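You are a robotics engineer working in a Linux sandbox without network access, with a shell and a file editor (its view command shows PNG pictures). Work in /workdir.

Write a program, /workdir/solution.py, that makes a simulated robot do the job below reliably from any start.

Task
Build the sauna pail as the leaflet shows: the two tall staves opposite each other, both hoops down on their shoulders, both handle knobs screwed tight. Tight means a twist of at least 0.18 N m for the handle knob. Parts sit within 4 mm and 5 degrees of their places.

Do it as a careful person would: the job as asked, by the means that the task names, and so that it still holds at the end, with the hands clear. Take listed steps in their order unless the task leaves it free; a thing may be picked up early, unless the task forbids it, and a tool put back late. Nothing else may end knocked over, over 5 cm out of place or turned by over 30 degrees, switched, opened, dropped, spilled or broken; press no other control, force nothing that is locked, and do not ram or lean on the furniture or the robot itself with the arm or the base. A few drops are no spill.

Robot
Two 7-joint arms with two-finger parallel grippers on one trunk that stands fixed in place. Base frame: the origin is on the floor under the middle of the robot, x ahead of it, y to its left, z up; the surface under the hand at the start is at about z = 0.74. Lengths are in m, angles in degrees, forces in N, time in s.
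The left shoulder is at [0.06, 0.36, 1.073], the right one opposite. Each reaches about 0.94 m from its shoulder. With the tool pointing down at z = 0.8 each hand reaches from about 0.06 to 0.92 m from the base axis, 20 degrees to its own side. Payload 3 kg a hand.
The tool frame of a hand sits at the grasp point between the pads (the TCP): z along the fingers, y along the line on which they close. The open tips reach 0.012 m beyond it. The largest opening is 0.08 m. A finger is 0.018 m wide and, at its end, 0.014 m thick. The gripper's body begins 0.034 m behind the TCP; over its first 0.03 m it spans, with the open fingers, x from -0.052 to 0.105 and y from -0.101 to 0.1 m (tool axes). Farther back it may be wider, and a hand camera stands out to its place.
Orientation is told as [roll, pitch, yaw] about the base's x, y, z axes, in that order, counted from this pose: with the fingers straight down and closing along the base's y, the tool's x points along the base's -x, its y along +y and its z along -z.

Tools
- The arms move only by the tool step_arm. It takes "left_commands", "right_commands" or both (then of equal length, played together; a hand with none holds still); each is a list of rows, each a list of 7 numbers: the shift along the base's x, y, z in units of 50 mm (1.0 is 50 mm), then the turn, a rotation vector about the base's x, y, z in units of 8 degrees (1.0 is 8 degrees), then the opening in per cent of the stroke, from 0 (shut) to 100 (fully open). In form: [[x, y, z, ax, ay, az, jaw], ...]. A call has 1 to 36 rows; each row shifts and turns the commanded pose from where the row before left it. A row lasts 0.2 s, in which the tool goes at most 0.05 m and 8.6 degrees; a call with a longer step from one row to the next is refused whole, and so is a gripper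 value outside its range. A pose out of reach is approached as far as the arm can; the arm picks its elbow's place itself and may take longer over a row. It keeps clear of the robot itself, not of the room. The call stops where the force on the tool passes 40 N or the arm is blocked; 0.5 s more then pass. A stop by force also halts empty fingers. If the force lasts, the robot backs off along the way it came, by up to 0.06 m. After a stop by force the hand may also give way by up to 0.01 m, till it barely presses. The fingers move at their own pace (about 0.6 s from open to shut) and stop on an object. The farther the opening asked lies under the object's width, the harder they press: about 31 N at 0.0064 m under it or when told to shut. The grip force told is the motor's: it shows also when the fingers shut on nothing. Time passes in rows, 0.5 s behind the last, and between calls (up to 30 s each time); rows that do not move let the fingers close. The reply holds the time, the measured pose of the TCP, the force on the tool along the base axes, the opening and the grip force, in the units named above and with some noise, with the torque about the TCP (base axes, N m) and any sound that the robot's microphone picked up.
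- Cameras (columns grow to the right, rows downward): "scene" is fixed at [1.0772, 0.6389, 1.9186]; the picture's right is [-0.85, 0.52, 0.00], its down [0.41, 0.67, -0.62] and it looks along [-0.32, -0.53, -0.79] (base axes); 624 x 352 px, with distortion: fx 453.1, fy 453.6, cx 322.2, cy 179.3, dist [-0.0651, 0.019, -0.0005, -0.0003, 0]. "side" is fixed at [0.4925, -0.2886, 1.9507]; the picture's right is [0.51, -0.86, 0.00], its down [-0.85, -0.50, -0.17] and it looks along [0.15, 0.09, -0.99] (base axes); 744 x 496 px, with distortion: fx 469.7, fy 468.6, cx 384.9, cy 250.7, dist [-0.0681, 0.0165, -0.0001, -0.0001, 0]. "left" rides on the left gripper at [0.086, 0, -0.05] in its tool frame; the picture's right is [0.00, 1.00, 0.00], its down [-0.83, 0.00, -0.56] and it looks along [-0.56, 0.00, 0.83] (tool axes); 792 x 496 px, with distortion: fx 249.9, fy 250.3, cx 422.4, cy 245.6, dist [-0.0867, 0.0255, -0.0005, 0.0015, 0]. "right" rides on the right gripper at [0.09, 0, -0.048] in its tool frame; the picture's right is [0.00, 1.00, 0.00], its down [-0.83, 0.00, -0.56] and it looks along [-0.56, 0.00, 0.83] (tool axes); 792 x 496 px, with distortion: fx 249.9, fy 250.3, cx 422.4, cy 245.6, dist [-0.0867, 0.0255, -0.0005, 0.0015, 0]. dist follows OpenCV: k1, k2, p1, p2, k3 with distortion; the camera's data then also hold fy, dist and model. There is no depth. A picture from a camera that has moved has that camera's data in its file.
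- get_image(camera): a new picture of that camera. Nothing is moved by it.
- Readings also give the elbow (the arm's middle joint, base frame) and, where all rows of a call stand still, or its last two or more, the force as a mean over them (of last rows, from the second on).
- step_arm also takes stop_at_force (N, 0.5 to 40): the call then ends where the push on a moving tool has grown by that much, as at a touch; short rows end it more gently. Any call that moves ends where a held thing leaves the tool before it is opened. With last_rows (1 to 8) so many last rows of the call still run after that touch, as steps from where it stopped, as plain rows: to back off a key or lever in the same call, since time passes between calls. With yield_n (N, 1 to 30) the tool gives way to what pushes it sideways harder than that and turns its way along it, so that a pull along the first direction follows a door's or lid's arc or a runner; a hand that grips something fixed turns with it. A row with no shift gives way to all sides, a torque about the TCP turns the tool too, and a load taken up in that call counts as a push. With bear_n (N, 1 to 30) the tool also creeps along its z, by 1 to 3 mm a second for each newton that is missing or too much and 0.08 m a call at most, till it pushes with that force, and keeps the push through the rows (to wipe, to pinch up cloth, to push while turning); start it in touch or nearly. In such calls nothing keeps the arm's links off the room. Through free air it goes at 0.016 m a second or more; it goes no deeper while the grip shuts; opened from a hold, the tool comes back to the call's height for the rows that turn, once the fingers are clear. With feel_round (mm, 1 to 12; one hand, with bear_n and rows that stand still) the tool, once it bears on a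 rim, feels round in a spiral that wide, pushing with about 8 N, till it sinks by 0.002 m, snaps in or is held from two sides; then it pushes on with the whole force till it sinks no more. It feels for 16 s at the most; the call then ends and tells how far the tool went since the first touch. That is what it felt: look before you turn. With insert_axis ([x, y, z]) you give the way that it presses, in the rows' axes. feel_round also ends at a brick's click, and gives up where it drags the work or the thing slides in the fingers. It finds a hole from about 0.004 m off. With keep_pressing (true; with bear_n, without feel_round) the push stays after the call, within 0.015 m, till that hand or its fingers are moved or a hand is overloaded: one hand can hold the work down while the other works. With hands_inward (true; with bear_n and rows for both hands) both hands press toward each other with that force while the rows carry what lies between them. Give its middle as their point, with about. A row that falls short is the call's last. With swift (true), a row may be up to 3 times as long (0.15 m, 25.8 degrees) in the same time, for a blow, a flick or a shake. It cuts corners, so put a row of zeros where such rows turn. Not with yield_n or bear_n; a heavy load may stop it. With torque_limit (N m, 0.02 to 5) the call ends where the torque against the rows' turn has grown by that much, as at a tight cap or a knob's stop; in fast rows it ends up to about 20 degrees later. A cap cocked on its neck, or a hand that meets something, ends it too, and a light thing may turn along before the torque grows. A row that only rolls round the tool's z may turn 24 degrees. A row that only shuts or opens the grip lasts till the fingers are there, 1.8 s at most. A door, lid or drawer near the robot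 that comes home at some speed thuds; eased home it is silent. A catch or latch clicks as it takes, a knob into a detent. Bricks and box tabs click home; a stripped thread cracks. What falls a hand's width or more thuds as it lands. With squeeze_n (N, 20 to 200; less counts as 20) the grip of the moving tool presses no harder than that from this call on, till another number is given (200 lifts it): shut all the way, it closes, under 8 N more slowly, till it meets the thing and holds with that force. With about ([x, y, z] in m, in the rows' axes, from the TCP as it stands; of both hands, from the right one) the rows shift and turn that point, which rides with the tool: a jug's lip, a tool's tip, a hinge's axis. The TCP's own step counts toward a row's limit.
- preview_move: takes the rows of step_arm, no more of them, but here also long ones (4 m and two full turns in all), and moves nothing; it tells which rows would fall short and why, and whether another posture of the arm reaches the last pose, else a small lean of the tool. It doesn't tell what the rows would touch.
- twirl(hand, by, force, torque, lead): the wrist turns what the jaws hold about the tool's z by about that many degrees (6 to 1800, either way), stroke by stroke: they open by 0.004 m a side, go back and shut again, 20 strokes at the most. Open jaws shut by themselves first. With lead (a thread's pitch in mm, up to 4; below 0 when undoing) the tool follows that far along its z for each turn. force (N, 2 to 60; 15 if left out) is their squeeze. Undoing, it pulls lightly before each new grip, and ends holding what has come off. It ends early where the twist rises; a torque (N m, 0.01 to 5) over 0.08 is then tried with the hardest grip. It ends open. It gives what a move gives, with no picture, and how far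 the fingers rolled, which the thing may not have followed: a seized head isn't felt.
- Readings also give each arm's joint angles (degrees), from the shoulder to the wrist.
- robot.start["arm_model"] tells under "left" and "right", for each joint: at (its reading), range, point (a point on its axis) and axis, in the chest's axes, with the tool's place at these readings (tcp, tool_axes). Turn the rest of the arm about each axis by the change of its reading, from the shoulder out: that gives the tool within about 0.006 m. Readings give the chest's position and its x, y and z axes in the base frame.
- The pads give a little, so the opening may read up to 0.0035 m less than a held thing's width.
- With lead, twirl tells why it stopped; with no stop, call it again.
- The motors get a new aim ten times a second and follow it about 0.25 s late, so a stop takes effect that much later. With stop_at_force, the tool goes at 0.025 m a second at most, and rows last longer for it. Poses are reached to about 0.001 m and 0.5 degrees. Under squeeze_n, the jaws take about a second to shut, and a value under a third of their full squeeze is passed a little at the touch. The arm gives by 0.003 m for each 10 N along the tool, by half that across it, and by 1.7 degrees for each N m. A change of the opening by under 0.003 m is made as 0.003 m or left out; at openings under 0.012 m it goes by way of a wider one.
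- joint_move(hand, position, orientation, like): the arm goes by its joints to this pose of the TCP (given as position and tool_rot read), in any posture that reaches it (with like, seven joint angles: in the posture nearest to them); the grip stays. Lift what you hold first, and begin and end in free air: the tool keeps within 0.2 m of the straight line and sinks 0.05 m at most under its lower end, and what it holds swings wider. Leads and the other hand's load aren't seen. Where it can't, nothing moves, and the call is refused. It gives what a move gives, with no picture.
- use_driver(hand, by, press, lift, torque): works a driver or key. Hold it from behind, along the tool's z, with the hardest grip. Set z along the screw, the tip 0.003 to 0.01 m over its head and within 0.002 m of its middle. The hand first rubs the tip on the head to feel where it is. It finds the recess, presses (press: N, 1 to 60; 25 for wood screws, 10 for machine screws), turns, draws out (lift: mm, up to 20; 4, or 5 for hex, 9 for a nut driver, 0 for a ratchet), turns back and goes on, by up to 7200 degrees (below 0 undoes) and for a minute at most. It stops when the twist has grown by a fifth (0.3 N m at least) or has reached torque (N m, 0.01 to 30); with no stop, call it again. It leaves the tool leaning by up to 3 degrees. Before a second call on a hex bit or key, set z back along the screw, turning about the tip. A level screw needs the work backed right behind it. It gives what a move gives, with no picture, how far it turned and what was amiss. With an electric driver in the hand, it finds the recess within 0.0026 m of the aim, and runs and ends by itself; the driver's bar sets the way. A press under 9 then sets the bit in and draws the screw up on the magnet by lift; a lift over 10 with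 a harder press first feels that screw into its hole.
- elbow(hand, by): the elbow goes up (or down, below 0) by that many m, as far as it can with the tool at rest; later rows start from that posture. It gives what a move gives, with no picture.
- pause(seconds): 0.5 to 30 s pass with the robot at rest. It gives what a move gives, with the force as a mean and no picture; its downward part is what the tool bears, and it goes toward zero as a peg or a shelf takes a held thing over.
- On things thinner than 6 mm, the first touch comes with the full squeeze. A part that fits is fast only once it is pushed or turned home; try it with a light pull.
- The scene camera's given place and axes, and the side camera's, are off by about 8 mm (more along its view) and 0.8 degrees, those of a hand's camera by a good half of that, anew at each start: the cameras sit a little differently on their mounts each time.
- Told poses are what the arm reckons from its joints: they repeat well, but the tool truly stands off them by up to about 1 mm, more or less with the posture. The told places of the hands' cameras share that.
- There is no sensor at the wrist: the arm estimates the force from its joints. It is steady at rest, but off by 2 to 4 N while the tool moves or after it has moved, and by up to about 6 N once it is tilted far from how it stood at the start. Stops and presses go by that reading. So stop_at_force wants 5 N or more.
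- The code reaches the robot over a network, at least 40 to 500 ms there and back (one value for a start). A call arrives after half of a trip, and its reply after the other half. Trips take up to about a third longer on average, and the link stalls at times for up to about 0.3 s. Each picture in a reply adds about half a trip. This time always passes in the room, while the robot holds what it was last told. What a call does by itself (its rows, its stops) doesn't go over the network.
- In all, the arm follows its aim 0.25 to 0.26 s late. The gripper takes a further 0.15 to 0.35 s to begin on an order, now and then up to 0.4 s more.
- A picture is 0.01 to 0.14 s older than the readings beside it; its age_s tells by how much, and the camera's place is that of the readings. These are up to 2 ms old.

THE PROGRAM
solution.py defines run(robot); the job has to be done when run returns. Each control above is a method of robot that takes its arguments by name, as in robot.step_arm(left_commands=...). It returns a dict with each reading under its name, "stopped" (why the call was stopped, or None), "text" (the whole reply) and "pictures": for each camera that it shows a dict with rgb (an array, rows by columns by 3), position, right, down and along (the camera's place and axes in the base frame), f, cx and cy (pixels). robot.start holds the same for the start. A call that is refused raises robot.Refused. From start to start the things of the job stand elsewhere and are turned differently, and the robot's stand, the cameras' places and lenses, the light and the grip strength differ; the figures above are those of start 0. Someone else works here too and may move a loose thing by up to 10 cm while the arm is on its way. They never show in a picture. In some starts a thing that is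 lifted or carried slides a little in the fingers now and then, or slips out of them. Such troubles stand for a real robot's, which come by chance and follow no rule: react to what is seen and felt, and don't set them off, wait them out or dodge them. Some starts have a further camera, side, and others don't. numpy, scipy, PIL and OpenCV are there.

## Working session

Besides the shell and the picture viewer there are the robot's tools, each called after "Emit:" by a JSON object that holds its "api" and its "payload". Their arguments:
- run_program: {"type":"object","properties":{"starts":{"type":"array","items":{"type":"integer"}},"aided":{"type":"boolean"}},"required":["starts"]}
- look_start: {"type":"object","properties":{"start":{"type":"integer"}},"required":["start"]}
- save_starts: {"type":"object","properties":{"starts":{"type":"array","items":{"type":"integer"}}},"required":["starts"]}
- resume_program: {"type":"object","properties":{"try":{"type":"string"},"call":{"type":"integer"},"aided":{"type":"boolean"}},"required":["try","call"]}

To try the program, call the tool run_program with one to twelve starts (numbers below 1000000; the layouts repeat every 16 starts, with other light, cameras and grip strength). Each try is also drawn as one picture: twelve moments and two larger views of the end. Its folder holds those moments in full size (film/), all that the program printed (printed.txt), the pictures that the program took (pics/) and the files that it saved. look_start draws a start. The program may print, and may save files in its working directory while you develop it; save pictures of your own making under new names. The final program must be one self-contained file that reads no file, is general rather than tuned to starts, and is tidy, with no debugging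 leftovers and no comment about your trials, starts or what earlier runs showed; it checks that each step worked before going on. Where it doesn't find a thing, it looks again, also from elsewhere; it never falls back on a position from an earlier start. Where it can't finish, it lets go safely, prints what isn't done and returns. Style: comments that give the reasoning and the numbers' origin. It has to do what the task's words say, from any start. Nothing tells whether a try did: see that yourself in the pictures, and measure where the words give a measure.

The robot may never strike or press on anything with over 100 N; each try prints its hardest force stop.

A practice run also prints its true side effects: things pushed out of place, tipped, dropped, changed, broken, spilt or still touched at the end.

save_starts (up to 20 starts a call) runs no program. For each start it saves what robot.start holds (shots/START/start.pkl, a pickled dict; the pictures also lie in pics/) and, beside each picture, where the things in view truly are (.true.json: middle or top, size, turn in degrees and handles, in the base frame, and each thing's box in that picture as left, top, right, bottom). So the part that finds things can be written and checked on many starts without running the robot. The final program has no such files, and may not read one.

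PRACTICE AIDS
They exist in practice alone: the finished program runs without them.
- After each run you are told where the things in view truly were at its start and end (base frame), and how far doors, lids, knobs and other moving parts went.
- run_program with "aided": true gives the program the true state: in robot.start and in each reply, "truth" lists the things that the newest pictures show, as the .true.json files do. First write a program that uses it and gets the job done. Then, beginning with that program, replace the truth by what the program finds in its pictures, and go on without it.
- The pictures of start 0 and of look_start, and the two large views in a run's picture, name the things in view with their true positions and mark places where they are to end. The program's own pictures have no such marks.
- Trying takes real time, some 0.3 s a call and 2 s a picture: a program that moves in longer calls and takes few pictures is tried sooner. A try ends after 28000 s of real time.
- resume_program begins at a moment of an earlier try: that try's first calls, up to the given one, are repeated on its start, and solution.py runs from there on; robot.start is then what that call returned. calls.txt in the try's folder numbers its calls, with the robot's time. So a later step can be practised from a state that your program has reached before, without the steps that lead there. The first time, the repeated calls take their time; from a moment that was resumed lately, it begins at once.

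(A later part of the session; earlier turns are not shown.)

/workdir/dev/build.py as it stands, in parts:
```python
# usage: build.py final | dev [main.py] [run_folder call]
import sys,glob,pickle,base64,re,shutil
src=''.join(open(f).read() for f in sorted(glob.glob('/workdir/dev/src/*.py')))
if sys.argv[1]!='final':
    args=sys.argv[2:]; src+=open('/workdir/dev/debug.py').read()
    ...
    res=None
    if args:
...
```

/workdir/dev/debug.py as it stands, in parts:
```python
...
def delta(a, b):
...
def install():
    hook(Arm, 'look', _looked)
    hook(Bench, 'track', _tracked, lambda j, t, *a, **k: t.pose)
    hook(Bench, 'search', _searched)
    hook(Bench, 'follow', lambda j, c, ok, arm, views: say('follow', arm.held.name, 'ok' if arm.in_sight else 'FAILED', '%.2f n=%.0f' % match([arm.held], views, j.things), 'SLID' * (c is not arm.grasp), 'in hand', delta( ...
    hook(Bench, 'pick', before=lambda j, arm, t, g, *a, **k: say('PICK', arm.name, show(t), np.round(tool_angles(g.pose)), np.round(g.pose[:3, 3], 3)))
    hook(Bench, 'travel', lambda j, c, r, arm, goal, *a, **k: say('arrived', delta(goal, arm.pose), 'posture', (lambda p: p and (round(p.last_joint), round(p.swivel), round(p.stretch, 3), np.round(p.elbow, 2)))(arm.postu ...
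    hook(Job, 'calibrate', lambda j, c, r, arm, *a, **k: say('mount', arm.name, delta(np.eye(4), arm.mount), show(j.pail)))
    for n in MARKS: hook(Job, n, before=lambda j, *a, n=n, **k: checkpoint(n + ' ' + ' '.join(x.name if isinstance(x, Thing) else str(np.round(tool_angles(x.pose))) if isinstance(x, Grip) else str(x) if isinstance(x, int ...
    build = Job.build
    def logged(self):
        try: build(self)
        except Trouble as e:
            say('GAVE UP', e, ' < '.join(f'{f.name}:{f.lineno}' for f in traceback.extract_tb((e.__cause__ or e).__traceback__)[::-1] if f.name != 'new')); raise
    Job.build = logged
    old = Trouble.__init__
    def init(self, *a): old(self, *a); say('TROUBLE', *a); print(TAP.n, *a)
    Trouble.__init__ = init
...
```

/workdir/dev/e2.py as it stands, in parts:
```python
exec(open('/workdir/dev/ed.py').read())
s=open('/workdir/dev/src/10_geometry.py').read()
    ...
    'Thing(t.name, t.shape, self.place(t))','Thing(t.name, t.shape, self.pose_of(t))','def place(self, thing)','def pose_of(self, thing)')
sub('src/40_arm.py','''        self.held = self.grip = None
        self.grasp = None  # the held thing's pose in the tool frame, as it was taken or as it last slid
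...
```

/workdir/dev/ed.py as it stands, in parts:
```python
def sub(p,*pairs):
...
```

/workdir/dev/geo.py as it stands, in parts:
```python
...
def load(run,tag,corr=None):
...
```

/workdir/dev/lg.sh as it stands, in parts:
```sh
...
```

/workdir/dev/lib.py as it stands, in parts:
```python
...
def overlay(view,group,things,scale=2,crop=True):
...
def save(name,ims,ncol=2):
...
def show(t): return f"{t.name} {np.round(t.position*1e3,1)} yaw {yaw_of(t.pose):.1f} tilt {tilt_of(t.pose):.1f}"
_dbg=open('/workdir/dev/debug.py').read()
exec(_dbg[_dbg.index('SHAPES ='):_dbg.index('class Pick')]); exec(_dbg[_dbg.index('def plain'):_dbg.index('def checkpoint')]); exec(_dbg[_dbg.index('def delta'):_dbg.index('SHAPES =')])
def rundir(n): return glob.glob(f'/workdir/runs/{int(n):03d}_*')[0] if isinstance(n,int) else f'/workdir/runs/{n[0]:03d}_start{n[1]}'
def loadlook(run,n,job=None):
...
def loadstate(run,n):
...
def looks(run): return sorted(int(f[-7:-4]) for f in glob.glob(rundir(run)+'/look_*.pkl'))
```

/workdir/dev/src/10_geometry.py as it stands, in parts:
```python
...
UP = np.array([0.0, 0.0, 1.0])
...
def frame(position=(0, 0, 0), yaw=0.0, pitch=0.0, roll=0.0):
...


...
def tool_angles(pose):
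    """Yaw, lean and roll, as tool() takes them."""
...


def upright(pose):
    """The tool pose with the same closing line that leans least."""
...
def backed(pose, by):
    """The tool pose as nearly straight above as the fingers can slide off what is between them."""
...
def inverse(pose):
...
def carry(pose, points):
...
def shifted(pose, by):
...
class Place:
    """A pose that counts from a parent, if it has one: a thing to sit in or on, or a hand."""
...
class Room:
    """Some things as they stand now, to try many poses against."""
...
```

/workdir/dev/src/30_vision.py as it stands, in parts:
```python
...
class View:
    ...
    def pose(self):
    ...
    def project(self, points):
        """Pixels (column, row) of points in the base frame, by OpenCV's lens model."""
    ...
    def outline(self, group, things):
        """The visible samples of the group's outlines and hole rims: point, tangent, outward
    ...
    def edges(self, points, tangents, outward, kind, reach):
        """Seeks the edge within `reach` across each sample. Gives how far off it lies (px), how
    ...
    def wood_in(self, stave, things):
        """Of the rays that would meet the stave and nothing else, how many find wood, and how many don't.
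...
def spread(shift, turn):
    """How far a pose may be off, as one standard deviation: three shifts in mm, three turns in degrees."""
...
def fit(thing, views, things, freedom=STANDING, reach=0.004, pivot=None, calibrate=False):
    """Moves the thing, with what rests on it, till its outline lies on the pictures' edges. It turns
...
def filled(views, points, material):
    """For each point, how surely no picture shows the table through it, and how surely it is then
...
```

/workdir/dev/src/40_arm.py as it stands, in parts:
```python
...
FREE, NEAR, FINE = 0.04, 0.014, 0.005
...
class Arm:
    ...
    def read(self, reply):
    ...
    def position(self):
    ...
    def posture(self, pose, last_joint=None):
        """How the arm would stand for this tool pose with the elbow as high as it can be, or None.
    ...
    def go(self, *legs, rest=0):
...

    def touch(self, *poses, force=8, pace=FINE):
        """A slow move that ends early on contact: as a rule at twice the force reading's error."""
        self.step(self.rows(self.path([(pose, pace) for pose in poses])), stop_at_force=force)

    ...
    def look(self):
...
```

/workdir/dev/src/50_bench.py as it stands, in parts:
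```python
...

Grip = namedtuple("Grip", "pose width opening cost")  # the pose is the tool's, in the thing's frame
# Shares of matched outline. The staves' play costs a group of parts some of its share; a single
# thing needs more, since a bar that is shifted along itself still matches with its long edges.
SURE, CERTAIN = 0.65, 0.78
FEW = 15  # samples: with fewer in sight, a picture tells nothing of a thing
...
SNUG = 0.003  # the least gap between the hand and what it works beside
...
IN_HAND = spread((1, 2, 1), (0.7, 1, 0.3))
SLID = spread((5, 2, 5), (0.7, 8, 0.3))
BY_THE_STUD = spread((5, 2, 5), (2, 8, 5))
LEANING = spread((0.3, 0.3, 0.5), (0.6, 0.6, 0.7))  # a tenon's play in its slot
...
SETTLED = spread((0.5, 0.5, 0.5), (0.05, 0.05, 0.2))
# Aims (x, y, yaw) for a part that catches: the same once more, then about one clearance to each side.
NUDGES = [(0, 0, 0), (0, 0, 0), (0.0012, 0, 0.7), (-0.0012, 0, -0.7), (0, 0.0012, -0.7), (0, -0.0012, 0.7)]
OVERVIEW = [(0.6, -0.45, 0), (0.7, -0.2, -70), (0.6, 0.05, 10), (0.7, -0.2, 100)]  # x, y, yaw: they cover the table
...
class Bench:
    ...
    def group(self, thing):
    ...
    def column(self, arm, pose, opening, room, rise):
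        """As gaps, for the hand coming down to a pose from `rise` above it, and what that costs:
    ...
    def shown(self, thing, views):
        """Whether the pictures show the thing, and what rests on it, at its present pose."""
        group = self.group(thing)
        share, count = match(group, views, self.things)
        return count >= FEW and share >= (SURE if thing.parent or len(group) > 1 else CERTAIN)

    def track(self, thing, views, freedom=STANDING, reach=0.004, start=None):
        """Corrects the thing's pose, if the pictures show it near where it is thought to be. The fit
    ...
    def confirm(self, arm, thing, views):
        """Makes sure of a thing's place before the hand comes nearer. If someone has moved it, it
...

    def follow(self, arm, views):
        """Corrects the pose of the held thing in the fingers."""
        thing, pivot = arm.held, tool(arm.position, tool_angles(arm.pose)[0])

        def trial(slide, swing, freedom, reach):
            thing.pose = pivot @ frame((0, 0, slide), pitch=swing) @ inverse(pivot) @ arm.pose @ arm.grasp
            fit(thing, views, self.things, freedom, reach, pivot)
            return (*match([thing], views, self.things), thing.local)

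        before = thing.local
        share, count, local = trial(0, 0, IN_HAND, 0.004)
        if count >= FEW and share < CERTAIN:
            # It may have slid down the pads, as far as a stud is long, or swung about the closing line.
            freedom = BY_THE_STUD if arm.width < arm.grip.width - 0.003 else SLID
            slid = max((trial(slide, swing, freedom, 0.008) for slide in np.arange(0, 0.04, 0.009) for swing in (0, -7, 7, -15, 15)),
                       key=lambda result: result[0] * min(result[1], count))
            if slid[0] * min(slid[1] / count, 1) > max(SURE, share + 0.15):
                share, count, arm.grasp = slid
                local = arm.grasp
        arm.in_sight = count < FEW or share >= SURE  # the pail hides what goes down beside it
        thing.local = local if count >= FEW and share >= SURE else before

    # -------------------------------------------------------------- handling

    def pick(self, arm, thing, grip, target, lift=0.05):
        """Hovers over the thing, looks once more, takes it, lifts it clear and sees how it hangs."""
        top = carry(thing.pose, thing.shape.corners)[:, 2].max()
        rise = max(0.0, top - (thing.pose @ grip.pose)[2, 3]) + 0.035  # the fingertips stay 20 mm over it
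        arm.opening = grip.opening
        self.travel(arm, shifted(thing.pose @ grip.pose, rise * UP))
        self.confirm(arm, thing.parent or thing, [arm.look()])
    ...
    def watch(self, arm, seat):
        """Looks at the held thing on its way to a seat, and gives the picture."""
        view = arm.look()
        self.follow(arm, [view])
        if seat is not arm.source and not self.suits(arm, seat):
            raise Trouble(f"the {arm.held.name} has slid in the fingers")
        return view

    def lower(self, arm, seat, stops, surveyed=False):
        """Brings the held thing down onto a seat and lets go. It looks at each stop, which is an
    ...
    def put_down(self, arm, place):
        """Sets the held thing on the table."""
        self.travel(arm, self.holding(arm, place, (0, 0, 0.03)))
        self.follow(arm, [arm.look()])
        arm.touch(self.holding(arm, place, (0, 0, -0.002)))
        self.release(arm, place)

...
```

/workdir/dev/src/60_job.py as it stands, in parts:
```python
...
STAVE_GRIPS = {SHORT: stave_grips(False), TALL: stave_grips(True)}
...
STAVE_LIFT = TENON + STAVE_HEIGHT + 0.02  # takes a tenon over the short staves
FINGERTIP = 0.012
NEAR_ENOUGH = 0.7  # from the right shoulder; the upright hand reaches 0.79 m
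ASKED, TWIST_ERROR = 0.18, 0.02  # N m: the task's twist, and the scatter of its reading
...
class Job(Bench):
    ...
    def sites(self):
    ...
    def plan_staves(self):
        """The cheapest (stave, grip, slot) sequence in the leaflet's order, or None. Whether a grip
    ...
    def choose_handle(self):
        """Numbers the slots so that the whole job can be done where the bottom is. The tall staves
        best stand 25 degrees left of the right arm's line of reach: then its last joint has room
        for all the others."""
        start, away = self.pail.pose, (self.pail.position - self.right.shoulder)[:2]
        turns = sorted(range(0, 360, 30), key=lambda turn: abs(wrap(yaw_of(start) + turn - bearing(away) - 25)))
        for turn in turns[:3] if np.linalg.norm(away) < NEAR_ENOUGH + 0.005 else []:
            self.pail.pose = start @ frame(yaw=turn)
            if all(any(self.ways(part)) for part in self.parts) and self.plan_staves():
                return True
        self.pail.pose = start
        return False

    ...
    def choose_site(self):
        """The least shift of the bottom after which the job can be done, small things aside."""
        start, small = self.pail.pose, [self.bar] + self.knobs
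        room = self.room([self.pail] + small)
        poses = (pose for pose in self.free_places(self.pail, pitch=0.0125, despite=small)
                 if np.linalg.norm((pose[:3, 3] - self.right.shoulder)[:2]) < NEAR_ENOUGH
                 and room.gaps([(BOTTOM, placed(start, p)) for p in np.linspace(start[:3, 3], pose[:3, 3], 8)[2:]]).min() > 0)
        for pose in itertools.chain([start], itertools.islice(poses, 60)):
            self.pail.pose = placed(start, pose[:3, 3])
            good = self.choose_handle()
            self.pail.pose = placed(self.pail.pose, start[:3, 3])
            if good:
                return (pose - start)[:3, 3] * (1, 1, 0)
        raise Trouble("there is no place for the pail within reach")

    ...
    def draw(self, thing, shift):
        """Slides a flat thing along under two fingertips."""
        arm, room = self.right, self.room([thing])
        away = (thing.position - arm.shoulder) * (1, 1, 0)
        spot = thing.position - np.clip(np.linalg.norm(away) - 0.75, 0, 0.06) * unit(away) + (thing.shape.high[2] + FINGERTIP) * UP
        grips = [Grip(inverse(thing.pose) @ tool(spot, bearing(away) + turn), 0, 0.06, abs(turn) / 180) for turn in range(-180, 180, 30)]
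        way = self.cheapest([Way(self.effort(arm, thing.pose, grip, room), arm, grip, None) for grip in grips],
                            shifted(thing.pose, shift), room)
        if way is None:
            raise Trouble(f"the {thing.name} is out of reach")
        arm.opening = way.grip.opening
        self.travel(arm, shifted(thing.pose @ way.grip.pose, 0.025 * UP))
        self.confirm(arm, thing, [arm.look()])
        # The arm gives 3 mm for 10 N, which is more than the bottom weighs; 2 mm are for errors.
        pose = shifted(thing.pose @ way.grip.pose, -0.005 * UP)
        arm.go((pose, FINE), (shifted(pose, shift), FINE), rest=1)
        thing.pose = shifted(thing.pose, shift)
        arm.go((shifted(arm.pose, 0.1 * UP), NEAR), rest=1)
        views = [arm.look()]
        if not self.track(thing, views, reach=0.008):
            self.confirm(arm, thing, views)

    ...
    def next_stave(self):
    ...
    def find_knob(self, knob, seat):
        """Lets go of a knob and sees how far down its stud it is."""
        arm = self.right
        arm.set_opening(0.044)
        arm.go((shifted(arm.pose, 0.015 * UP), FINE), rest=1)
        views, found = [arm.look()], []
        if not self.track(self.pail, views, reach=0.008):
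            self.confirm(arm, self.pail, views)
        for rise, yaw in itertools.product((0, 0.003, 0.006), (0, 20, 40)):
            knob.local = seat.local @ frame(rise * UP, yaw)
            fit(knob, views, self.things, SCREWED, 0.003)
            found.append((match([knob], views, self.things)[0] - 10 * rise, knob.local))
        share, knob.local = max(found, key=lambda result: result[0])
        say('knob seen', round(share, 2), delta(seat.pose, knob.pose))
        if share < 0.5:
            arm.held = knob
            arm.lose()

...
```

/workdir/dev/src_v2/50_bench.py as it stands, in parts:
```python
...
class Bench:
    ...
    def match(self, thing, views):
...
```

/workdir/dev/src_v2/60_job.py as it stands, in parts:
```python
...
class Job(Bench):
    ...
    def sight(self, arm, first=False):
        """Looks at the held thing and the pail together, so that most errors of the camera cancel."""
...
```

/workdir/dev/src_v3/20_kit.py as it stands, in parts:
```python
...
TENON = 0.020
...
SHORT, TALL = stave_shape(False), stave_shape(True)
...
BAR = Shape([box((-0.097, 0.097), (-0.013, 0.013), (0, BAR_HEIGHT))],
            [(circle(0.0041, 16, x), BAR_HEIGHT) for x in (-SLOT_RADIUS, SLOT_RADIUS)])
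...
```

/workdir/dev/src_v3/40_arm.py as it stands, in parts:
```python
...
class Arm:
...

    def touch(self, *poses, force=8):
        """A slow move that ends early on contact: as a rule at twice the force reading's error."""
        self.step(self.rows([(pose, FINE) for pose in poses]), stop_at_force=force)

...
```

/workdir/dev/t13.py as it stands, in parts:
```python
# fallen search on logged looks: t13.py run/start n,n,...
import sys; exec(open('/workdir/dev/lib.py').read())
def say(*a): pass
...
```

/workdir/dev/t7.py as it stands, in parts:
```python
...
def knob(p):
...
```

```bash
cd /workdir/dev && cat ed.py && cat > /tmp/e1.py <<'EOF'
exec(open('/workdir/dev/ed.py').read())
s=open('/workdir/dev/src/50_bench.py').read()
a=s.index('    def follow(self, arm, views):'); b=s.index('    # -------------------------------------------------------------- handling')
new='''    def follow(self, arm, view):
        """Corrects the pose of the held thing in the fingers."""
        thing, pivot, before = arm.held, upright(arm.pose), arm.held.local
        stave = thing.shape in (SHORT, TALL)
        usual = BY_THE_STUD if arm.width < arm.grip.width - 0.003 else IN_HAND

        def trial(grasp, slide=0, swing=0, freedom=usual, reach=0.004):
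            thing.pose = pivot @ frame((0, 0, slide), pitch=swing) @ inverse(pivot) @ arm.pose @ grasp
            fit(thing, [view], self.things, freedom, reach, pivot)
            return Sight(thing.local, *match([thing], [view], self.things), *(view.wood_in(thing, self.things) if stave else (0, 0)))

        def evidence(sight):
            return sight.count * (2 * sight.share - 1)

        seen = trial(arm.grasp)
        if seen.other > FEW + 0.08 * seen.wood:
            # A stave's long edges look the same when it has slid along them, but its area doesn't.
            slides = [trial(inverse(arm.grip.pose), slide) for slide in np.arange(0, 0.049, 0.003)]
            slid = max(slides, key=lambda sight: sight.wood - sight.other)
            if slid.other < seen.other / 2:
                seen, arm.grasp = slid, slid.local
        if seen.count >= FEW and seen.share < CERTAIN:
            slid = max((trial(arm.grasp, slide, swing, np.maximum(usual, SWUNG), 0.006) for swing in (0, -7, 7, -15, 15)
                        for slide in ([0] if stave else (0, 0.005, 0.01))), key=evidence)
            if slid.share >= SURE and evidence(slid) > evidence(seen) + 10:
                seen, arm.grasp = slid, slid.local
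        arm.in_sight = seen.count < FEW or seen.share >= SURE  # the pail hides what goes down beside it
        thing.local = seen.local if seen.local is arm.grasp or seen.count >= FEW and arm.in_sight else before

'''
open('/workdir/dev/src/50_bench.py','w').write(s[:a]+new+s[b:])
sub('src/50_bench.py',
'''SLID = spread((5, 2, 5), (0.7, 8, 0.3))
BY_THE_STUD = spread((5, 2, 5), (2, 8, 5))''','''SWUNG = spread((2, 2, 2), (0.7, 8, 0.3))
BY_THE_STUD = spread((1, 2, 1), (2, 0.5, 3))''',
'''Grip = namedtuple("Grip", "pose width opening cost")  # the pose is the tool's, in the thing's frame
''','''Grip = namedtuple("Grip", "pose width opening cost")  # the pose is the tool's, in the thing's frame
Sight = namedtuple("Sight", "local share count wood other")  # a pose in the fingers, and how a picture bears it out
''',
'''# Shares of matched outline. The staves' play costs a group of parts some of its share; a single
# thing needs more, since a bar that is shifted along itself still matches with its long edges.''',
'''# Shares of matched outline: for a thing where it is expected, and for one where it could be
# mistaken, as a bar that is shifted along itself, whose long edges still match.''',
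'''share >= (SURE if thing.parent or len(group) > 1 else CERTAIN)''','''share >= (CERTAIN if thing.shape is BAR else SURE)''',
'''        group = self.group(thing)
        share, count = match(group, views, self.things)
        return count''','''        share, count = match(self.group(thing), views, self.things)
        return count''',
'''self.follow(arm, [view])''','''self.follow(arm, view)''',
'''self.follow(arm, [arm.look()])''','''self.follow(arm, arm.look())''',
'''(0, 0.0012, -0.7), (0, -0.0012, 0.7)]''','''(0, 0.0012, -0.7), (0, -0.0012, 0.7),
          (0.003, 0, 0), (-0.003, 0, 0), (0, 0.003, 0), (0, -0.003, 0)]''',
'''the same once more, then about one clearance to each side.''','''the same once more, about one clearance to each side, then farther.''')
sub('src/60_job.py',
'''NEAR_ENOUGH = 0.7  # from the right shoulder; the upright hand reaches 0.79 m''','''NEAR_ENOUGH = 0.69  # the pail's middle from the right shoulder; the upright hand reaches 0.79 m''',
'''np.linalg.norm(away) < NEAR_ENOUGH + 0.005 else''','''np.linalg.norm(away) < NEAR_ENOUGH else''',
'''        """The least shift of the bottom after which the job can be done, small things aside."""''','''        """The least shift of the bottom after which the job can be done, small things aside.
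        It is aimed 15 mm nearer than it need be, since it lags behind the fingers that draw it."""''',
'''[:2]) < NEAR_ENOUGH
''','''[:2]) < NEAR_ENOUGH - 0.015
''',
'''        # The arm gives 3 mm for 10 N, which is more than the bottom weighs; 2 mm are for errors.
''','''        # The arm gives 3 mm for 10 N, which is more than the bottom weighs; 2 mm are for errors.
        # It has to creep up to the touch, or its own mass strikes with 40 N.
''',
'''arm.go((pose, FINE), (shifted(pose, shift), FINE), rest=1)''','''arm.go((shifted(pose, 0.009 * UP), FINE), (pose, 0.0012), (shifted(pose, shift), FINE), rest=1)''',
'''        if not self.track(self.pail, views, reach=0.008):
            self.confirm(arm, self.pail, views)
        for rise, yaw in itertools.product((0, 0.003, 0.006), (0, 20, 40)):
            knob.local = seat.local @ frame(rise * UP, yaw)
''','''        knob.place = Place(seat.pose)  # has no say while the pail, which may have turned along, is fitted
        self.track(self.pail, views, reach=0.008)
        for rise, yaw in itertools.product((0, 0.003, 0.006), (0, 20, 40)):
            knob.place = Place(seat.local @ frame(rise * UP, yaw), self.pail)
''')
sub('src/40_arm.py','def touch(self, *poses, force=8, pace=FINE):','def touch(self, *poses, force=8):','[(pose, pace) for pose in poses]','[(pose, FINE) for pose in poses]')
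sub('debug.py',"lambda j, c, ok, arm, views: say('follow', arm.held.name, 'ok' if arm.in_sight else 'FAILED', '%.2f n=%.0f' % match([arm.held], views, j.things),","lambda j, c, ok, arm, view: say('follow', arm.held.name, 'ok' if arm.in_sight else 'FAILED', '%.2f n=%.0f' % match([arm.held], [view], j.things), view.wood_in(arm.held, j.things) if arm.held.shape in (SHORT, TALL) else '',")
EOF
python /tmp/e1.py && cat > t14.py <<'EOF'
# follow on all logged looks with a held thing: t14.py run start...
import sys; exec(open('/workdir/dev/lib.py').read())
def say(*a): pass
r=int(sys.argv[1])
for s in map(int,sys.argv[2:]):
    last=None; k=0; t0=time.time()
    for n in looks((r,s)):
        d=pickle.load(open(f'{rundir((r,s))}/look_{n:03d}.pkl','rb'))
        if d['state']['A'][d['arm']]['held'][1] is None: last=None; continue
        J,v=loadlook((r,s),n); arm=v.arm
        if last and last[0]==J.things.index(arm.held): arm.grasp,arm.held.local=last[1:]
        else: arm.grasp=arm.held.local=inverse(arm.grip.pose)
        g=arm.grasp; J.follow(arm,v); k+=1
        last=J.things.index(arm.held),arm.grasp,arm.held.local
        w=v.wood_in(arm.held,J.things) if arm.held.shape in (SHORT,TALL) else (0,0)
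        if g is not arm.grasp or not arm.in_sight or w[1]>FEW+0.08*w[0]:
            up=upright(arm.pose); dd=inverse(up)@arm.held.pose@arm.grip.pose@inverse(arm.pose)@up
            print(s,n,arm.held.name,'w=%.1f'%(arm.width*1e3),'SLID'*(g is not arm.grasp),'ok' if arm.in_sight else 'FAILED','%.2f n=%.0f'%match([arm.held],[v],J.things),w,delta(np.eye(4),dd),flush=True)
    print(s,'looks',k,'t',round(time.time()-t0))
EOF
cd /workdir; export OMP_NUM_THREADS=1; (timeout 550 python dev/t14.py 30 14 15 16 17 18 > /tmp/a.txt 2>&1 &) ; timeout 550 python dev/t14.py 30 19 20 21 22 23 24 28 > /tmp/b.txt 2>&1; sleep 5; cat /tmp/a.txt /tmp/b.txt
```

```text
def sub(p,*pairs):
    p='/workdir/dev/'+p; s=open(p).read()
    for a,b in zip(pairs[::2],pairs[1::2]):
        assert s.count(a)==1,(p,a,s.count(a)); s=s.replace(a,b)
    open(p,'w').write(s)
14 148 short stave w=12.0 SLID ok 0.88 n=40 [462  26] [-0.5  0.7  3.4] [ 0.1 -1.2 -0.4]
14 looks 88 t 8
15 49 tall stave w=4.1 SLID ok 0.94 n=48 [1056   25] [-0.6 -0.9 42.3] [ 0.1 -0.3 -0.3]
15 71 tall stave w=4.3 SLID ok 0.77 n=73 [1075   44] [-6.9 -1.1 40.6] [-1.  -7.9 -5.5]
15 81 tall stave w=4.3 SLID ok 0.73 n=83 [957  38] [-11.    0.3  40.2] [  0.7 -14.9  -8.4]
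15 84 tall stave w=4.3 SLID ok 0.77 n=75 [1032   62] [-4.8  0.9 40.9] [ -0.7  -8.7 -11.6]
15 looks 24 t 6
16 84 short stave w=12.1 SLID ok 0.89 n=40 [438   9] [-0.7 -0.9  7.2] [ 0.3 -1.6 -0.4]
16 282 liner w=1.1 SLID ok 0.88 n=31 (0, 0) [ 1.8 -0.6  4.8] [-2.8  0.1 -0.2]
16 looks 81 t 10
17 79 short stave w=11.9 SLID ok 0.93 n=48 [736  46] [-0.5  0.5  7.5] [ 0.3 -1.3  0.3]
17 148 short stave w=11.9 SLID ok 0.92 n=43 [528   3] [-1.1  0.4  8.1] [-0.1 -1.4 -0.2]
17 159 short stave w=11.9 SLID ok 0.95 n=50 [711  22] [-0.1  0.5  6.9] [ 0.1 -0.9 -0.2]
17 looks 91 t 9
18 71 tall stave w=4.6 SLID ok 0.97 n=50 [1122    6] [ 0.2 -0.9 24.4] [-0.1 -0.  -0. ]
18 looks 99 t 9
19 185 short stave w=12.0 SLID ok 0.72 n=53 [420   0] [-2.1 -0.6  0.6] [ -0.6 -12.7  -0.3]
19 187 short stave w=12.0  FAILED 0.32 n=53 [596   4] [-1.9 -0.6  0.9] [ -0.6 -12.7  -0.2]
19 201 short stave w=12.0  FAILED 0.34 n=51 [603   2] [-1.5 -0.3  1. ] [ -0.4 -10.8  -0.3]
19 215 short stave w=12.0  FAILED 0.37 n=51 [611   2] [-1.4 -0.3  1. ] [ -0.4 -10.7  -0.3]
19 229 short stave w=12.0  FAILED 0.44 n=51 [611   3] [-1.6 -0.3  1. ] [ -0.4 -10.7  -0.4]
19 looks 76 t 8
20 looks 88 t 7
21 looks 25 t 2
22 169 short stave w=12.0 SLID ok 0.80 n=39 [787  21] [-0.9 -0.8  7.8] [-0.3 -1.4 -0. ]
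22 180 short stave w=12.0 SLID ok 0.87 n=66 [544  24] [-1.8  0.1  0.2] [ 3.2 13.   0. ]
22 183 short stave w=12.0 SLID ok 0.86 n=70 [788   8] [-0.3 -0.8  0.6] [0.  0.1 0.1]
22 looks 47 t 7
23 140 short stave w=11.5  ok 0.87 n=14 [132  46] [0.1 0.9 0.6] [-0.5 -0.3  0.2]
23 190 short stave w=12.0 SLID ok 0.86 n=36 [911  19] [-0.8  0.8  6.4] [-0.  -0.9  0.1]
23 203 short stave w=12.0 SLID ok 0.90 n=42 [670  54] [-1.2  1.3 10.7] [-0.4 -1.8 -0.2]
23 205 short stave w=12.0 SLID ok 0.81 n=36 [375  29] [-1.6  1.2 13.7] [-0.5 -2.3 -0.3]
23 looks 101 t 10
24 looks 76 t 7
28 looks 6 t 1
```

```bash
cd /workdir && cat > dev/t15.py <<'EOF'
# nominal vs followed overlay: t15.py run/start/n ...
import sys; exec(open('/workdir/dev/lib.py').read())
def say(*a): pass
ims=[]
for a in sys.argv[1:]:
    r,s,n=map(int,a.split('/')); J,v=loadlook((r,s),n); arm=v.arm; arm.grasp=arm.held.local=inverse(arm.grip.pose)
    fit(arm.held,[v],J.things,IN_HAND,0.004,upright(arm.pose)); w0=v.wood_in(arm.held,J.things); A=overlay(v,[arm.held],J.things,2)
    J.follow(arm,v); B=overlay(v,[arm.held],J.things,2); print(a,w0,v.wood_in(arm.held,J.things))
    u=v.project(carry(arm.held.pose,arm.held.shape.corners)).mean(0)*2; x=int(A.shape[1]-u[0]); y=int(np.clip(A.shape[0]-u[1],220,A.shape[0]-220))
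    ims+=[I[y-220:y+220,x-130:x+130] for I in (A,B)]
save('a',ims,6)
EOF
python dev/t15.py 30/17/79 30/17/148 30/23/203 30/14/148 30/16/84 30/22/169; dev/lg.sh 030_start17 | awk '/^#7[5-9] |^#8[0-9] /{p=1} /^#9[0-9] /{p=0} p' | cut -c1-200
```

```text
30/17/79 [765  99] [736  46]
30/17/148 [563  72] [528   3]
30/23/203 [696 169] [670  54]
30/14/148 [472  54] [462  26]
30/16/84 [469  64] [438   9]
30/22/169 [817  95] [787  21]
#75 t=198.2 right rows=15 p=[0.637, 0.0298, 1.0433] r=[-0.3, 0.0, -86.8] F=[-0.8, -1.4, -2.1] w=0.0119 g=26.3
 > follow short stave ok 0.98 n=47 in hand [-0.4 -0.5 -0.4] [-0.1 0.4 -0.2]
#77 t=206.5 right rows=36 p=[0.7104, -0.1225, 1.0434] r=[0.5, 0.3, -171.4] F=[-0.6, 0.1, -0.9] w=0.0119 g=25.9
#78 t=207.7 right rows=2 p=[0.7107, -0.1238, 1.0435] r=[0.5, 0.4, -169.1] F=[-0.1, -0.3, -0.9] w=0.0119 g=26.2
 > arrived [-0.4 0.5 1.1] [-0.3 0.1 0.3] posture (-172, 2, (0.63), ([0.26, -0.28, 1.32])) elbow [0.28 -0.33 1.31]
 > follow short stave ok 0.96 n=46 in hand [0.5 -0.6 -1.] [-0.1 0.3 0.2]
 > track pail ok 0.96 n=336 moved [0.4 0.5 0.2] [0.2 -0.1 0.2] -> pail [727.6 -208.1 740.5] yaw 41.2 tilt 0.2
#80 t=215.2 right rows=32 touch p=[0.7096, -0.1238, 0.9053] r=[-0.4, 0.2, -168.7] F=[0.8, -0.5, -0.8] w=0.0119 g=26.4
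 > follow short stave ok 0.98 n=36 in hand [0. -0.6 -0.8] [0. 0.2 0.1]
 > track pail ok 0.95 n=184 moved [-0.1 -0.2 0.2] [0. 0. -0.1] -> pail [727.7 -208.3 740.7] yaw 41.1 tilt 0.2
 > excess short stave 25.0 of 26 [6.5 -0.5 24.9] [-0. -0.1 0.3]
#82 t=219.1 right rows=12 touch p=[0.7103, -0.13, 0.8805] r=[-0.2, 0.2, -169.1] F=[0.6, -1.8, 0.4] w=0.0119 g=25.5 stop=row 12: TOUCH
 > follow short stave ok 1.00 n=24 in hand [0. -0.7 -0.9] [-0.1 0.8 0.]
 > track pail ok 0.96 n=124 moved [-0. -0.3 0.3] [0. -0. 0.] -> pail [727.8 -208.5 741.] yaw 41.1 tilt 0.2
 > excess short stave 0.0 of -3 [0.2 0.9 -0.2] [0.5 -0.1 -0.2]
#84 t=221.1 right rows=2 p=[0.7103, -0.13, 0.8805] r=[-0.2, 0.2, -169.2] F=[0.6, -1.9, -0.1] w=0.036 g=0.0
 > STATE 84 next_stave 
 > PICK right short stave [568.8 79.7 767.6] yaw -176.8 tilt 0.2 [-90. 0. 0.] [0.001 0. 0.111]
#85 t=226.8 right rows=22 p=[0.568, 0.0791, 0.9279] r=[0.3, 0.0, 93.4] F=[0.6, -2.5, -1.3] w=0.036 g=0.0
 > arrived [0.6 0.5 -0.3] [-0.2 -0.1 -0.2] posture (-52, 1, (0.588), ([0.24, -0.21, 1.3])) elbow [0.25 -0.23 1.3]
 > track rack ok 0.98 n=288 moved [0.6 0. 0.1] [-0.1 0.1 0.] -> rack [599.6 107.9 740.6] yaw -176.7 tilt 0.1
#87 t=229.7 right rows=9 p=[0.5667, 0.0803, 0.8785] r=[-0.1, 0.3, 93.4] F=[-0.2, -2.3, 0.6] w=0.036 g=0.2
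#88 t=231.4 right rows=2 p=[0.5668, 0.0803, 0.8785] r=[-0.1, 0.3, 93.4] F=[-0.2, -2.7, 0.8] w=0.0119 g=26.2
#89 t=235.0 right rows=15 p=[0.5679, 0.0793, 1.0441] r=[0.1, -0.2, 93.0] F=[-0.2, -2.3, -1.2] w=0.0119 g=25.6
 > follow short stave ok 0.89 n=37 in hand [0.6 -0.3 -0.7] [-0.2 0.2 -0.1]
```

View /workdir/v/a.png

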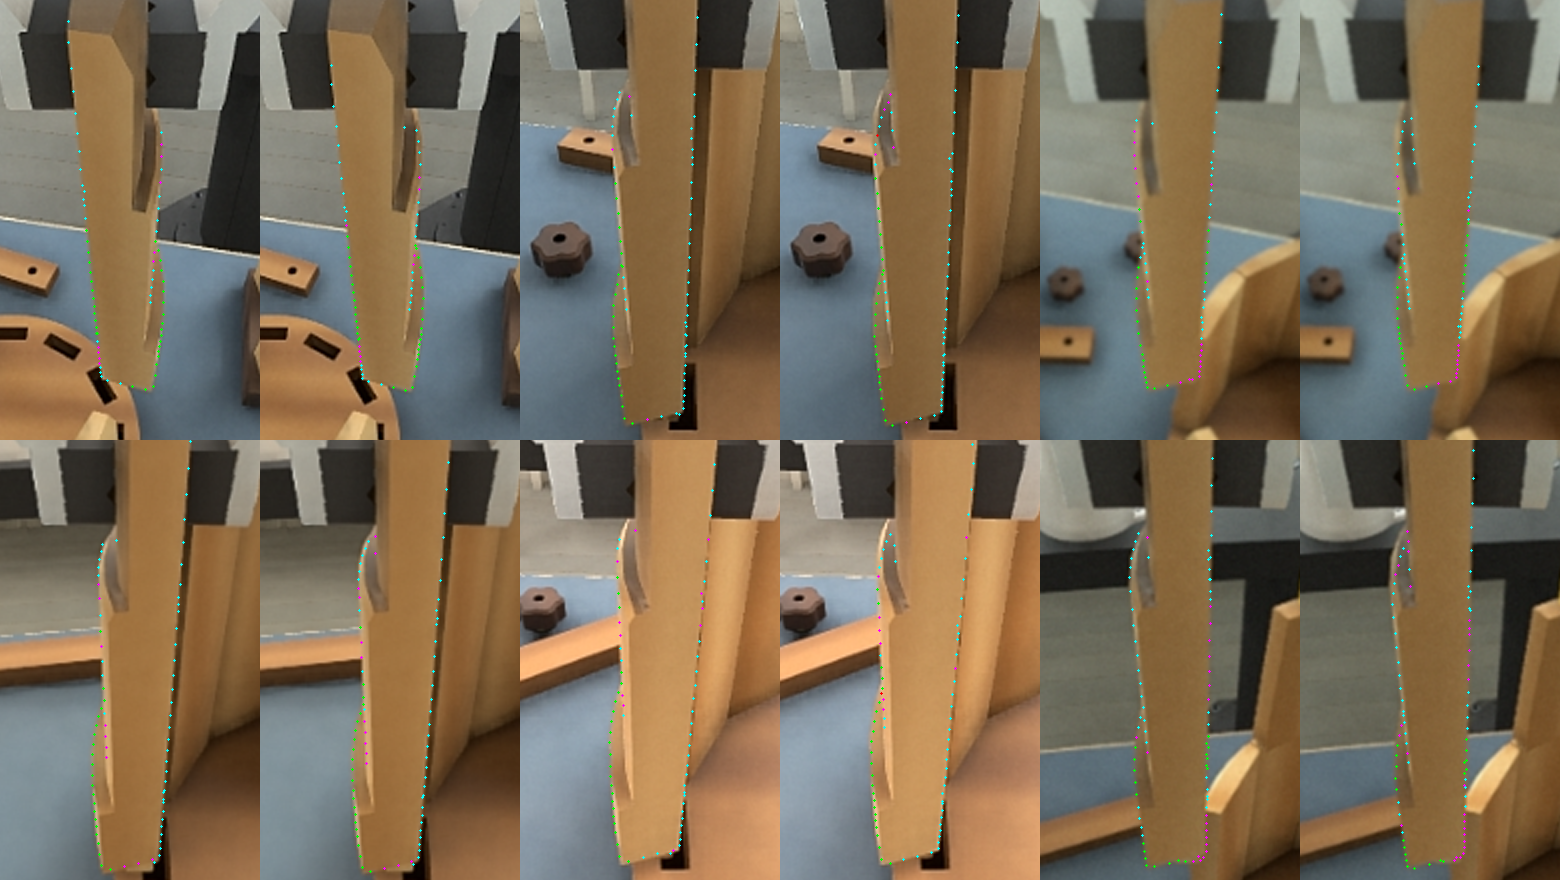

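```bash
cd /workdir && python - <<'EOF'
exec(open('/workdir/dev/ed.py').read())
sub('src/50_bench.py','if slid.other < seen.other / 2:','if slid.other < seen.other / 2 and slid.share > seen.share:')
EOF
cat > dev/m_slide.py <<'EOF'

def MAIN(robot):
    job = Job(robot); old = Arm.set_opening; D = []
    def so(arm, o):
        if o == 0.0 and D: d = D.pop(); say('FAKE SLIDE', d); arm.go((shifted(arm.pose, d * UP), FINE), rest=1)
        old(arm, o)
    Arm.set_opening = so
    for d in (0.012, 0.004, 0.008, 0.016, 0.020, 0.006, 0.010):
        D.append(d)
        try: job.next_stave()
        except Trouble as e:
            a = job.right
            if a.held is not None:
                a.grasp = a.held.local = inverse(shifted(a.grip.pose, d * UP)); say('FORCED')
                try: job.lower(a, a.target, [(0.006, 0, STAVE_LIFT), (0.006, 0, TENON + 0.006)])
                except Trouble: break
            else: break
EOF
python dev/build.py dev dev/m_slide.py runs/030_start17 84; ls runs/030_start17/state_* | tr '\n' ' '; grep -n "STATE" runs/030_start17/log.txt | tr '\n' ' '
```

```text
runs/030_start17/state_018.pkl runs/030_start17/state_042.pkl runs/030_start17/state_056.pkl runs/030_start17/state_070.pkl runs/030_start17/state_084.pkl runs/030_start17/state_097.pkl runs/030_start17/state_110.pkl runs/030_start17/state_124.pkl runs/030_start17/state_138.pkl runs/030_start17/state_151.pkl runs/030_start17/state_164.pkl runs/030_start17/state_177.pkl runs/030_start17/state_190.pkl runs/030_start17/state_225.pkl runs/030_start17/state_248.pkl runs/030_start17/state_265.pkl runs/030_start17/state_285.pkl runs/030_start17/state_331.pkl runs/030_start17/state_335.pkl runs/030_start17/state_368.pkl runs/030_start17/state_376.pkl runs/030_start17/state_384.pkl runs/030_start17/state_392.pkl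 runs/030_start17/state_395.pkl 43:  > STATE 18 next_stave  102:  > STATE 42 next_stave  138:  > STATE 56 next_stave  174:  > STATE 70 next_stave  211:  > STATE 84 next_stave  246:  > STATE 97 next_stave  281:  > STATE 110 next_stave  317:  > STATE 124 next_stave  353:  > STATE 138 next_stave  388:  > STATE 151 next_stave  423:  > STATE 164 next_stave  458:  > STATE 177 next_stave  493:  > STATE 190 set_part wide hoop 577:  > STATE 225 set_part narrow hoop 638:  > STATE 248 set_part liner 685:  > STATE 265 set_part handle bar 737:  > STATE 285 set_knob first knob 845:  > STATE 331 put_back  855:  > STATE 335 set_knob first knob 936:  > STATE 368 set_knob first knob 958:  > STATE 376 set_knob first knob 980:  > STATE 384 set_knob first knob 1004:  > STATE 392 finish  1012:  > STATE 395 end 
```

Emit:
{"api": "resume_program", "payload": {"try": "030_start17", "call": 84}}

```text
start 17: the program ran to its end; ended at 221 s after 0 calls; force stops 0; side effects: none; picture: runs/031_start17/film.png
truly, at the start (base frame, m): pail bottom middle [0.726, -0.207, 0.754], turned -79.0 degrees; tall handle stave middle [0.619, 0.243, 0.866], turned 93.0 degrees; short stave middle [0.569, -0.026, 0.819], turned 93.0 degrees; short stave middle [0.566, 0.027, 0.819], turned 93.0 degrees; short stave middle [0.562, 0.08, 0.819], turned 93.0 degrees; short stave middle [0.559, 0.133, 0.819], turned 93.0 degrees; short stave middle [0.556, 0.186, 0.819], turned 93.0 degrees; tall handle stave middle [0.622, 0.19, 0.866], turned 93.0 degrees; short stave middle [0.553, 0.239, 0.819], turned 93.0 degrees; short stave middle [0.635, -0.022, 0.819], turned 93.0 degrees; short stave middle [0.631, 0.031, 0.819], turned 93.0 degrees; short stave middle [0.628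, 0.084, 0.819], turned 93.0 degrees; short stave middle [0.625, 0.137, 0.819], turned 93.0 degrees; wide hoop middle [0.866, 0.105, 0.752], turned -55.0 degrees; narrow hoop middle [0.81, -0.45, 0.747], turned -90.0 degrees; pail liner middle [0.631, -0.617, 0.809], turned -85.0 degrees
truly, at the end (base frame, m): pail bottom middle [0.726, -0.207, 0.754], turned -79.0 degrees; tall handle stave middle [0.79, -0.152, 0.867], turned -48.0 degrees; short stave middle [0.569, -0.026, 0.819], turned 93.0 degrees; short stave middle [0.753, -0.128, 0.82], turned -19.0 degrees; short stave middle [0.562, 0.08, 0.819], turned 93.0 degrees; short stave middle [0.559, 0.133, 0.819], turned 93.0 degrees; short stave middle [0.556, 0.186, 0.819], turned 93.0 degrees; tall handle stave middle [0.663, -0.263, 0.867], turned 131.0 degrees; short stave middle [0.553, 0.239, 0.819], turned 93.0 degrees; short stave middle [0.635, -0.022, 0.819], turned 93.0 degrees; short stave middle [0.71, -0.125, 0.82], turned 11.0 degrees; short stave middle [0.628, 0.084, 0.819], turned 93.0 degrees; short stave middle [0.625, 0.137, 0.819], turned 93.0 degrees; wide hoop middle [0.866, 0.105, 0.752], turned -55.0 degrees; narrow hoop middle [0.81, -0.45, 0.747], turned -90.0 degrees; pail liner middle [0.631, -0.617, 0.809], turned -85.0 degrees
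84 the staves are out of reach
calls 84 clock 0 cpu 1
```

```bash
cd /workdir && cat > /tmp/p.py <<'EOF'
exec(open('/workdir/dev/lib.py').read())
def say(*a): pass
for n in (18,42,56,84,97):
    J=loadstate((30,17),n); p=J.plan_staves(); print(n,sorted(J.filled),p and [(k,np.round(tool_angles(g.pose)[:2]).tolist()) for s,g,k in p])
J=loadstate((30,17),84); arm=J.right
for k,site in enumerate(J.sites()):
    print(k,[ (lambda ps:[p and (round(p.last_joint),round(p.swivel),round(p.stretch,3)) for p in ps])([arm.posture(backed(site.pose@g.pose,h)) for h in (0,0.165)]) for g in STAVE_GRIPS[site.shape][::4]])
EOF
python /tmp/p.py; dev/lg.sh 031_start17 | head
```

```text
18 [] None
42 [6] [(0, [-90.0, -40.0]), (7, [-90.0, -30.0]), (8, [-90.0, -14.0]), (9, [-90.0, 0.0]), (10, [-90.0, 0.0]), (11, [90.0, -30.0]), (5, [90.0, -30.0]), (4, [-90.0, 0.0]), (3, [-90.0, 0.0]), (1, [-90.0, -30.0]), (2, [90.0, 0.0])]
56 [0, 6] [(1, [-90.0, -30.0]), (2, [-90.0, -14.0]), (3, [-90.0, 0.0]), (4, [-90.0, 0.0]), (5, [90.0, -30.0]), (11, [90.0, -30.0]), (10, [-90.0, 0.0]), (9, [90.0, 0.0]), (8, [-90.0, -14.0]), (7, [-90.0, -30.0])]
84 [0, 1, 2, 6] None
97 [0, 1, 2, 3, 6] None
0 [[(80, 0, np.float64(0.647)), (72, 2, np.float64(0.683))], [(112, 0, np.float64(0.629)), (98, 3, np.float64(0.645))], [None, None]]
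1 [[(36, 1, np.float64(0.643)), (36, 2, np.float64(0.668))], [(-144, 1, np.float64(0.643)), (-144, 2, np.float64(0.668))]]
2 [[(8, 0, np.float64(0.605)), (8, 0, np.float64(0.631))], [(-172, 0, np.float64(0.605)), (-172, 0, np.float64(0.631))]]
3 [[(-22, 0, np.float64(0.564)), (-22, 1, np.float64(0.592))], [(-202, 0, np.float64(0.564)), (-202, 1, np.float64(0.592))]]
4 [[(-54, 1, np.float64(0.532)), (-54, 1, np.float64(0.561))], [(114, 12, np.float64(0.534)), (114, 16, np.float64(0.563))]]
5 [[(-88, 0, np.float64(0.518)), (-88, 0, np.float64(0.549))], [(92, 0, np.float64(0.518)), (92, 0, np.float64(0.549))]]
6 [[(-134, 1, np.float64(0.581)), (-130, 1, np.float64(0.629))], [(-140, 1, np.float64(0.653)), (-130, 3, np.float64(0.682))], [(114, 11, np.float64(0.489)), (98, 1, np.float64(0.514))]]
7 [[(-154, 1, np.float64(0.56)), (-154, 1, np.float64(0.588))], [(26, 1, np.float64(0.56)), (26, 1, np.float64(0.588))]]
8 [[(-186, 1, np.float64(0.601)), (-186, 1, np.float64(0.627))], [(-6, 1, np.float64(0.601)), (-6, 1, np.float64(0.627))]]
9 [[(-204, 16, np.float64(0.641)), (-204, 21, np.float64(0.666))], [(-34, 0, np.float64(0.64)), (-34, 0, np.float64(0.665))]]
10 [[(114, 8, np.float64(0.668)), (114, 11, np.float64(0.692))], [(-62, 1, np.float64(0.668)), (-62, 1, np.float64(0.692))]]
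11 [[(92, 1, np.float64(0.678)), (92, 2, np.float64(0.702))], [(-88, 1, np.float64(0.678)), (-88, 2, np.float64(0.702))]]
 > STATE 84 next_stave 
 > TROUBLE the staves are out of reach
 > STATE 84 end
```

```bash
cd /workdir && cat > /tmp/p.py <<'EOF'
exec(open('/workdir/dev/lib.py').read())
def say(*a): pass
self=J=loadstate((30,17),84); arm=J.right; filled=J.filled
sites = self.sites() + [stave for stave in self.staves if stave not in filled.values()]
room, ways = Room(sites + [t for t in self.things if t not in self.staves]), {}
for k, site in enumerate(sites):
    out=[]
    for n, grip in enumerate(STAVE_GRIPS[site.shape] if k not in filled else []):
        rise = 0.08 if site.shape is TALL and k < 12 else STAVE_LIFT
        gaps, cost = self.column(arm, site.pose @ grip.pose, grip.opening, room, rise)
        outside = shifted(site.pose @ frame((0.01 * (k < 12), 0, 0)) @ grip.pose, rise * UP)
        if gaps is None: out.append(f'{n}:reach')
        elif gaps[len(sites):].min() <= SNUG: out.append(f'{n}:'+room.things[len(sites)+gaps[len(sites):].argmin()].name if gaps[len(sites):].argmin()<len(gaps)-len(sites)-1 else 'table')
        elif not arm.posture(outside): out.append(f'{n}:out')
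        else: out.append(f'{n}:%.1f%s'%(cost+grip.cost,[m for m in range(len(sites)) if m != k and gaps[m] < SNUG]))
    print(k,np.round(site.position[:2],2),' '.join(out))
EOF
python /tmp/p.py
```

```text
0 [ 0.79 -0.16] 
1 [ 0.75 -0.13] 
2 [ 0.71 -0.13] 
3 [ 0.68 -0.15] 0:0.0[] 1:0.2[] 2:0.2[0] 3:0.5[6] 4:0.0[] 5:0.2[] 6:0.3[] 7:1.2[0]
4 [ 0.65 -0.18] 0:0.0[] 1:0.2[] 2:0.2[] 3:0.5[6] 4:0.3[] 5:1.2[] 6:0.2[] 7:reach
5 [ 0.65 -0.22] 0:0.0[6] 1:0.2[6] 2:0.2[6] 3:0.5[6] 4:0.0[6] 5:0.2[6] 6:0.2[6] 7:0.7[]
6 [ 0.67 -0.26] 
7 [ 0.7  -0.28] 0:0.0[6] 1:0.2[6] 2:0.2[6] 3:0.8[] 4:0.0[6] 5:0.2[6] 6:0.2[6] 7:0.5[6]
8 [ 0.74 -0.29] 0:0.0[6] 1:0.2[] 2:0.2[6] 3:reach 4:0.0[] 5:0.2[] 6:0.2[] 7:0.5[6]
9 [ 0.78 -0.27] 0:0.5[] 1:reach 2:0.9[6] 3:reach 4:0.0[] 5:0.2[] 6:reach 7:0.5[6]
10 [ 0.8  -0.23] 0:0.2[] 1:reach 2:0.2[] 3:reach 4:0.1[] 5:0.2[] 6:reach 7:0.5[6]
11 [ 0.81 -0.19] 0:0.6[0] 1:out 2:0.8[0] 3:out 4:0.6[0] 5:0.8[0] 6:out 7:1.1[]
12 [0.56 0.24] 0:reach 1:0.2[] 2:reach 3:0.5[14, 15] 4:reach 5:reach 6:2.8[] 7:reach
13 [0.56 0.19] 0:0.0[] 1:0.2[] 2:reach 3:0.5[15] 4:3.2[] 5:reach 6:0.9[] 7:reach
14 [0.57 0.13] 0:0.0[] 1:0.2[] 2:0.2[] 3:0.5[16] 4:1.3[] 5:reach 6:0.4[] 7:reach
15 [0.57 0.08] 0:0.0[] 1:0.2[] 2:0.2[] 3:0.5[16] 4:0.6[] 5:1.8[] 6:0.3[] 7:reach
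16 [ 0.57 -0.03] 0:0.0[] 1:0.2[] 2:0.2[] 3:0.5[] 4:0.1[] 5:0.8[] 6:0.2[] 7:reach
17 [0.63 0.14] 0:0.2[] 1:0.2[] 2:reach 3:0.5[19] 4:1.9[] 5:reach 6:0.4[] 7:reach
18 [0.63 0.08] 0:0.0[] 1:0.2[] 2:0.5[] 3:0.5[19] 4:0.5[] 5:2.2[] 6:0.2[] 7:reach
19 [ 0.64 -0.02] 0:0.0[] 1:0.2[] 2:0.2[] 3:0.5[3] 4:0.0[] 5:0.7[] 6:0.2[] 7:2.2[17, 18]
```

```bash
cd /workdir && cat >> /tmp/p.py <<'EOF'
print()
for k in range(12,20):
    for n in (7,5):
        g=STAVE_GRIPS[SHORT][n]
        print(k,n,np.round(tool_angles(sites[k].pose@g.pose)),[[(lambda p:p and (round(p.last_joint),round(p.swivel),float(round(p.stretch,3))))(arm.posture(backed(sites[k].pose@g.pose,h),b)) for h in (0,0.08,0.165)] for b in (100,-200)])
EOF
python /tmp/p.py | tail -16
```

```text
12 7 [-87. -30.  -0.] [[None, None, None], [None, None, None]]
12 5 [-87. -14.  -0.] [[None, None, None], [None, None, None]]
13 7 [-87. -30.  -0.] [[None, None, None], [None, None, None]]
13 5 [-87. -14.  -0.] [[None, None, None], [(-204, 57, 0.698), None, None]]
14 7 [-87. -30.  -0.] [[None, None, None], [None, None, None]]
14 5 [-87. -14.  -0.] [[(114, 50, 0.659), (114, 50, 0.666), (114, 53, 0.684)], [(-204, 42, 0.662), (-204, 51, 0.67), None]]
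15 7 [-87. -30.  -0.] [[(114, 59, 0.666), (114, 55, 0.671), (114, 52, 0.687)], [(-204, 44, 0.671), None, None]]
15 5 [-87. -14.  -0.] [[(114, 37, 0.622), (114, 37, 0.629), (114, 38, 0.648)], [(-204, 40, 0.628), (-204, 47, 0.637), None]]
16 7 [-87. -30.  -0.] [[(114, 40, 0.593), (114, 37, 0.599), (114, 34, 0.616)], [(-204, 37, 0.605), (-204, 49, 0.614), None]]
16 5 [-87. -14.  -0.] [[(114, 22, 0.555), (114, 22, 0.563), (114, 21, 0.584)], [(-204, 44, 0.57), (-204, 53, 0.579), None]]
17 7 [-87. -30.  -0.] [[None, None, None], [None, None, None]]
17 5 [-87. -14.  -0.] [[None, None, None], [None, None, None]]
18 7 [-87. -30.  -0.] [[None, None, None], [None, None, None]]
18 5 [-87. -14.  -0.] [[(114, 38, 0.672), (114, 37, 0.678), (114, 39, 0.696)], [None, None, None]]
19 7 [-87. -30.  -0.] [[(114, 39, 0.645), (114, 35, 0.65), (114, 30, 0.666)], [None, None, None]]
19 5 [-87. -14.  -0.] [[(114, 20, 0.61), (114, 19, 0.617), (114, 18, 0.636)], [None, None, None]]
```

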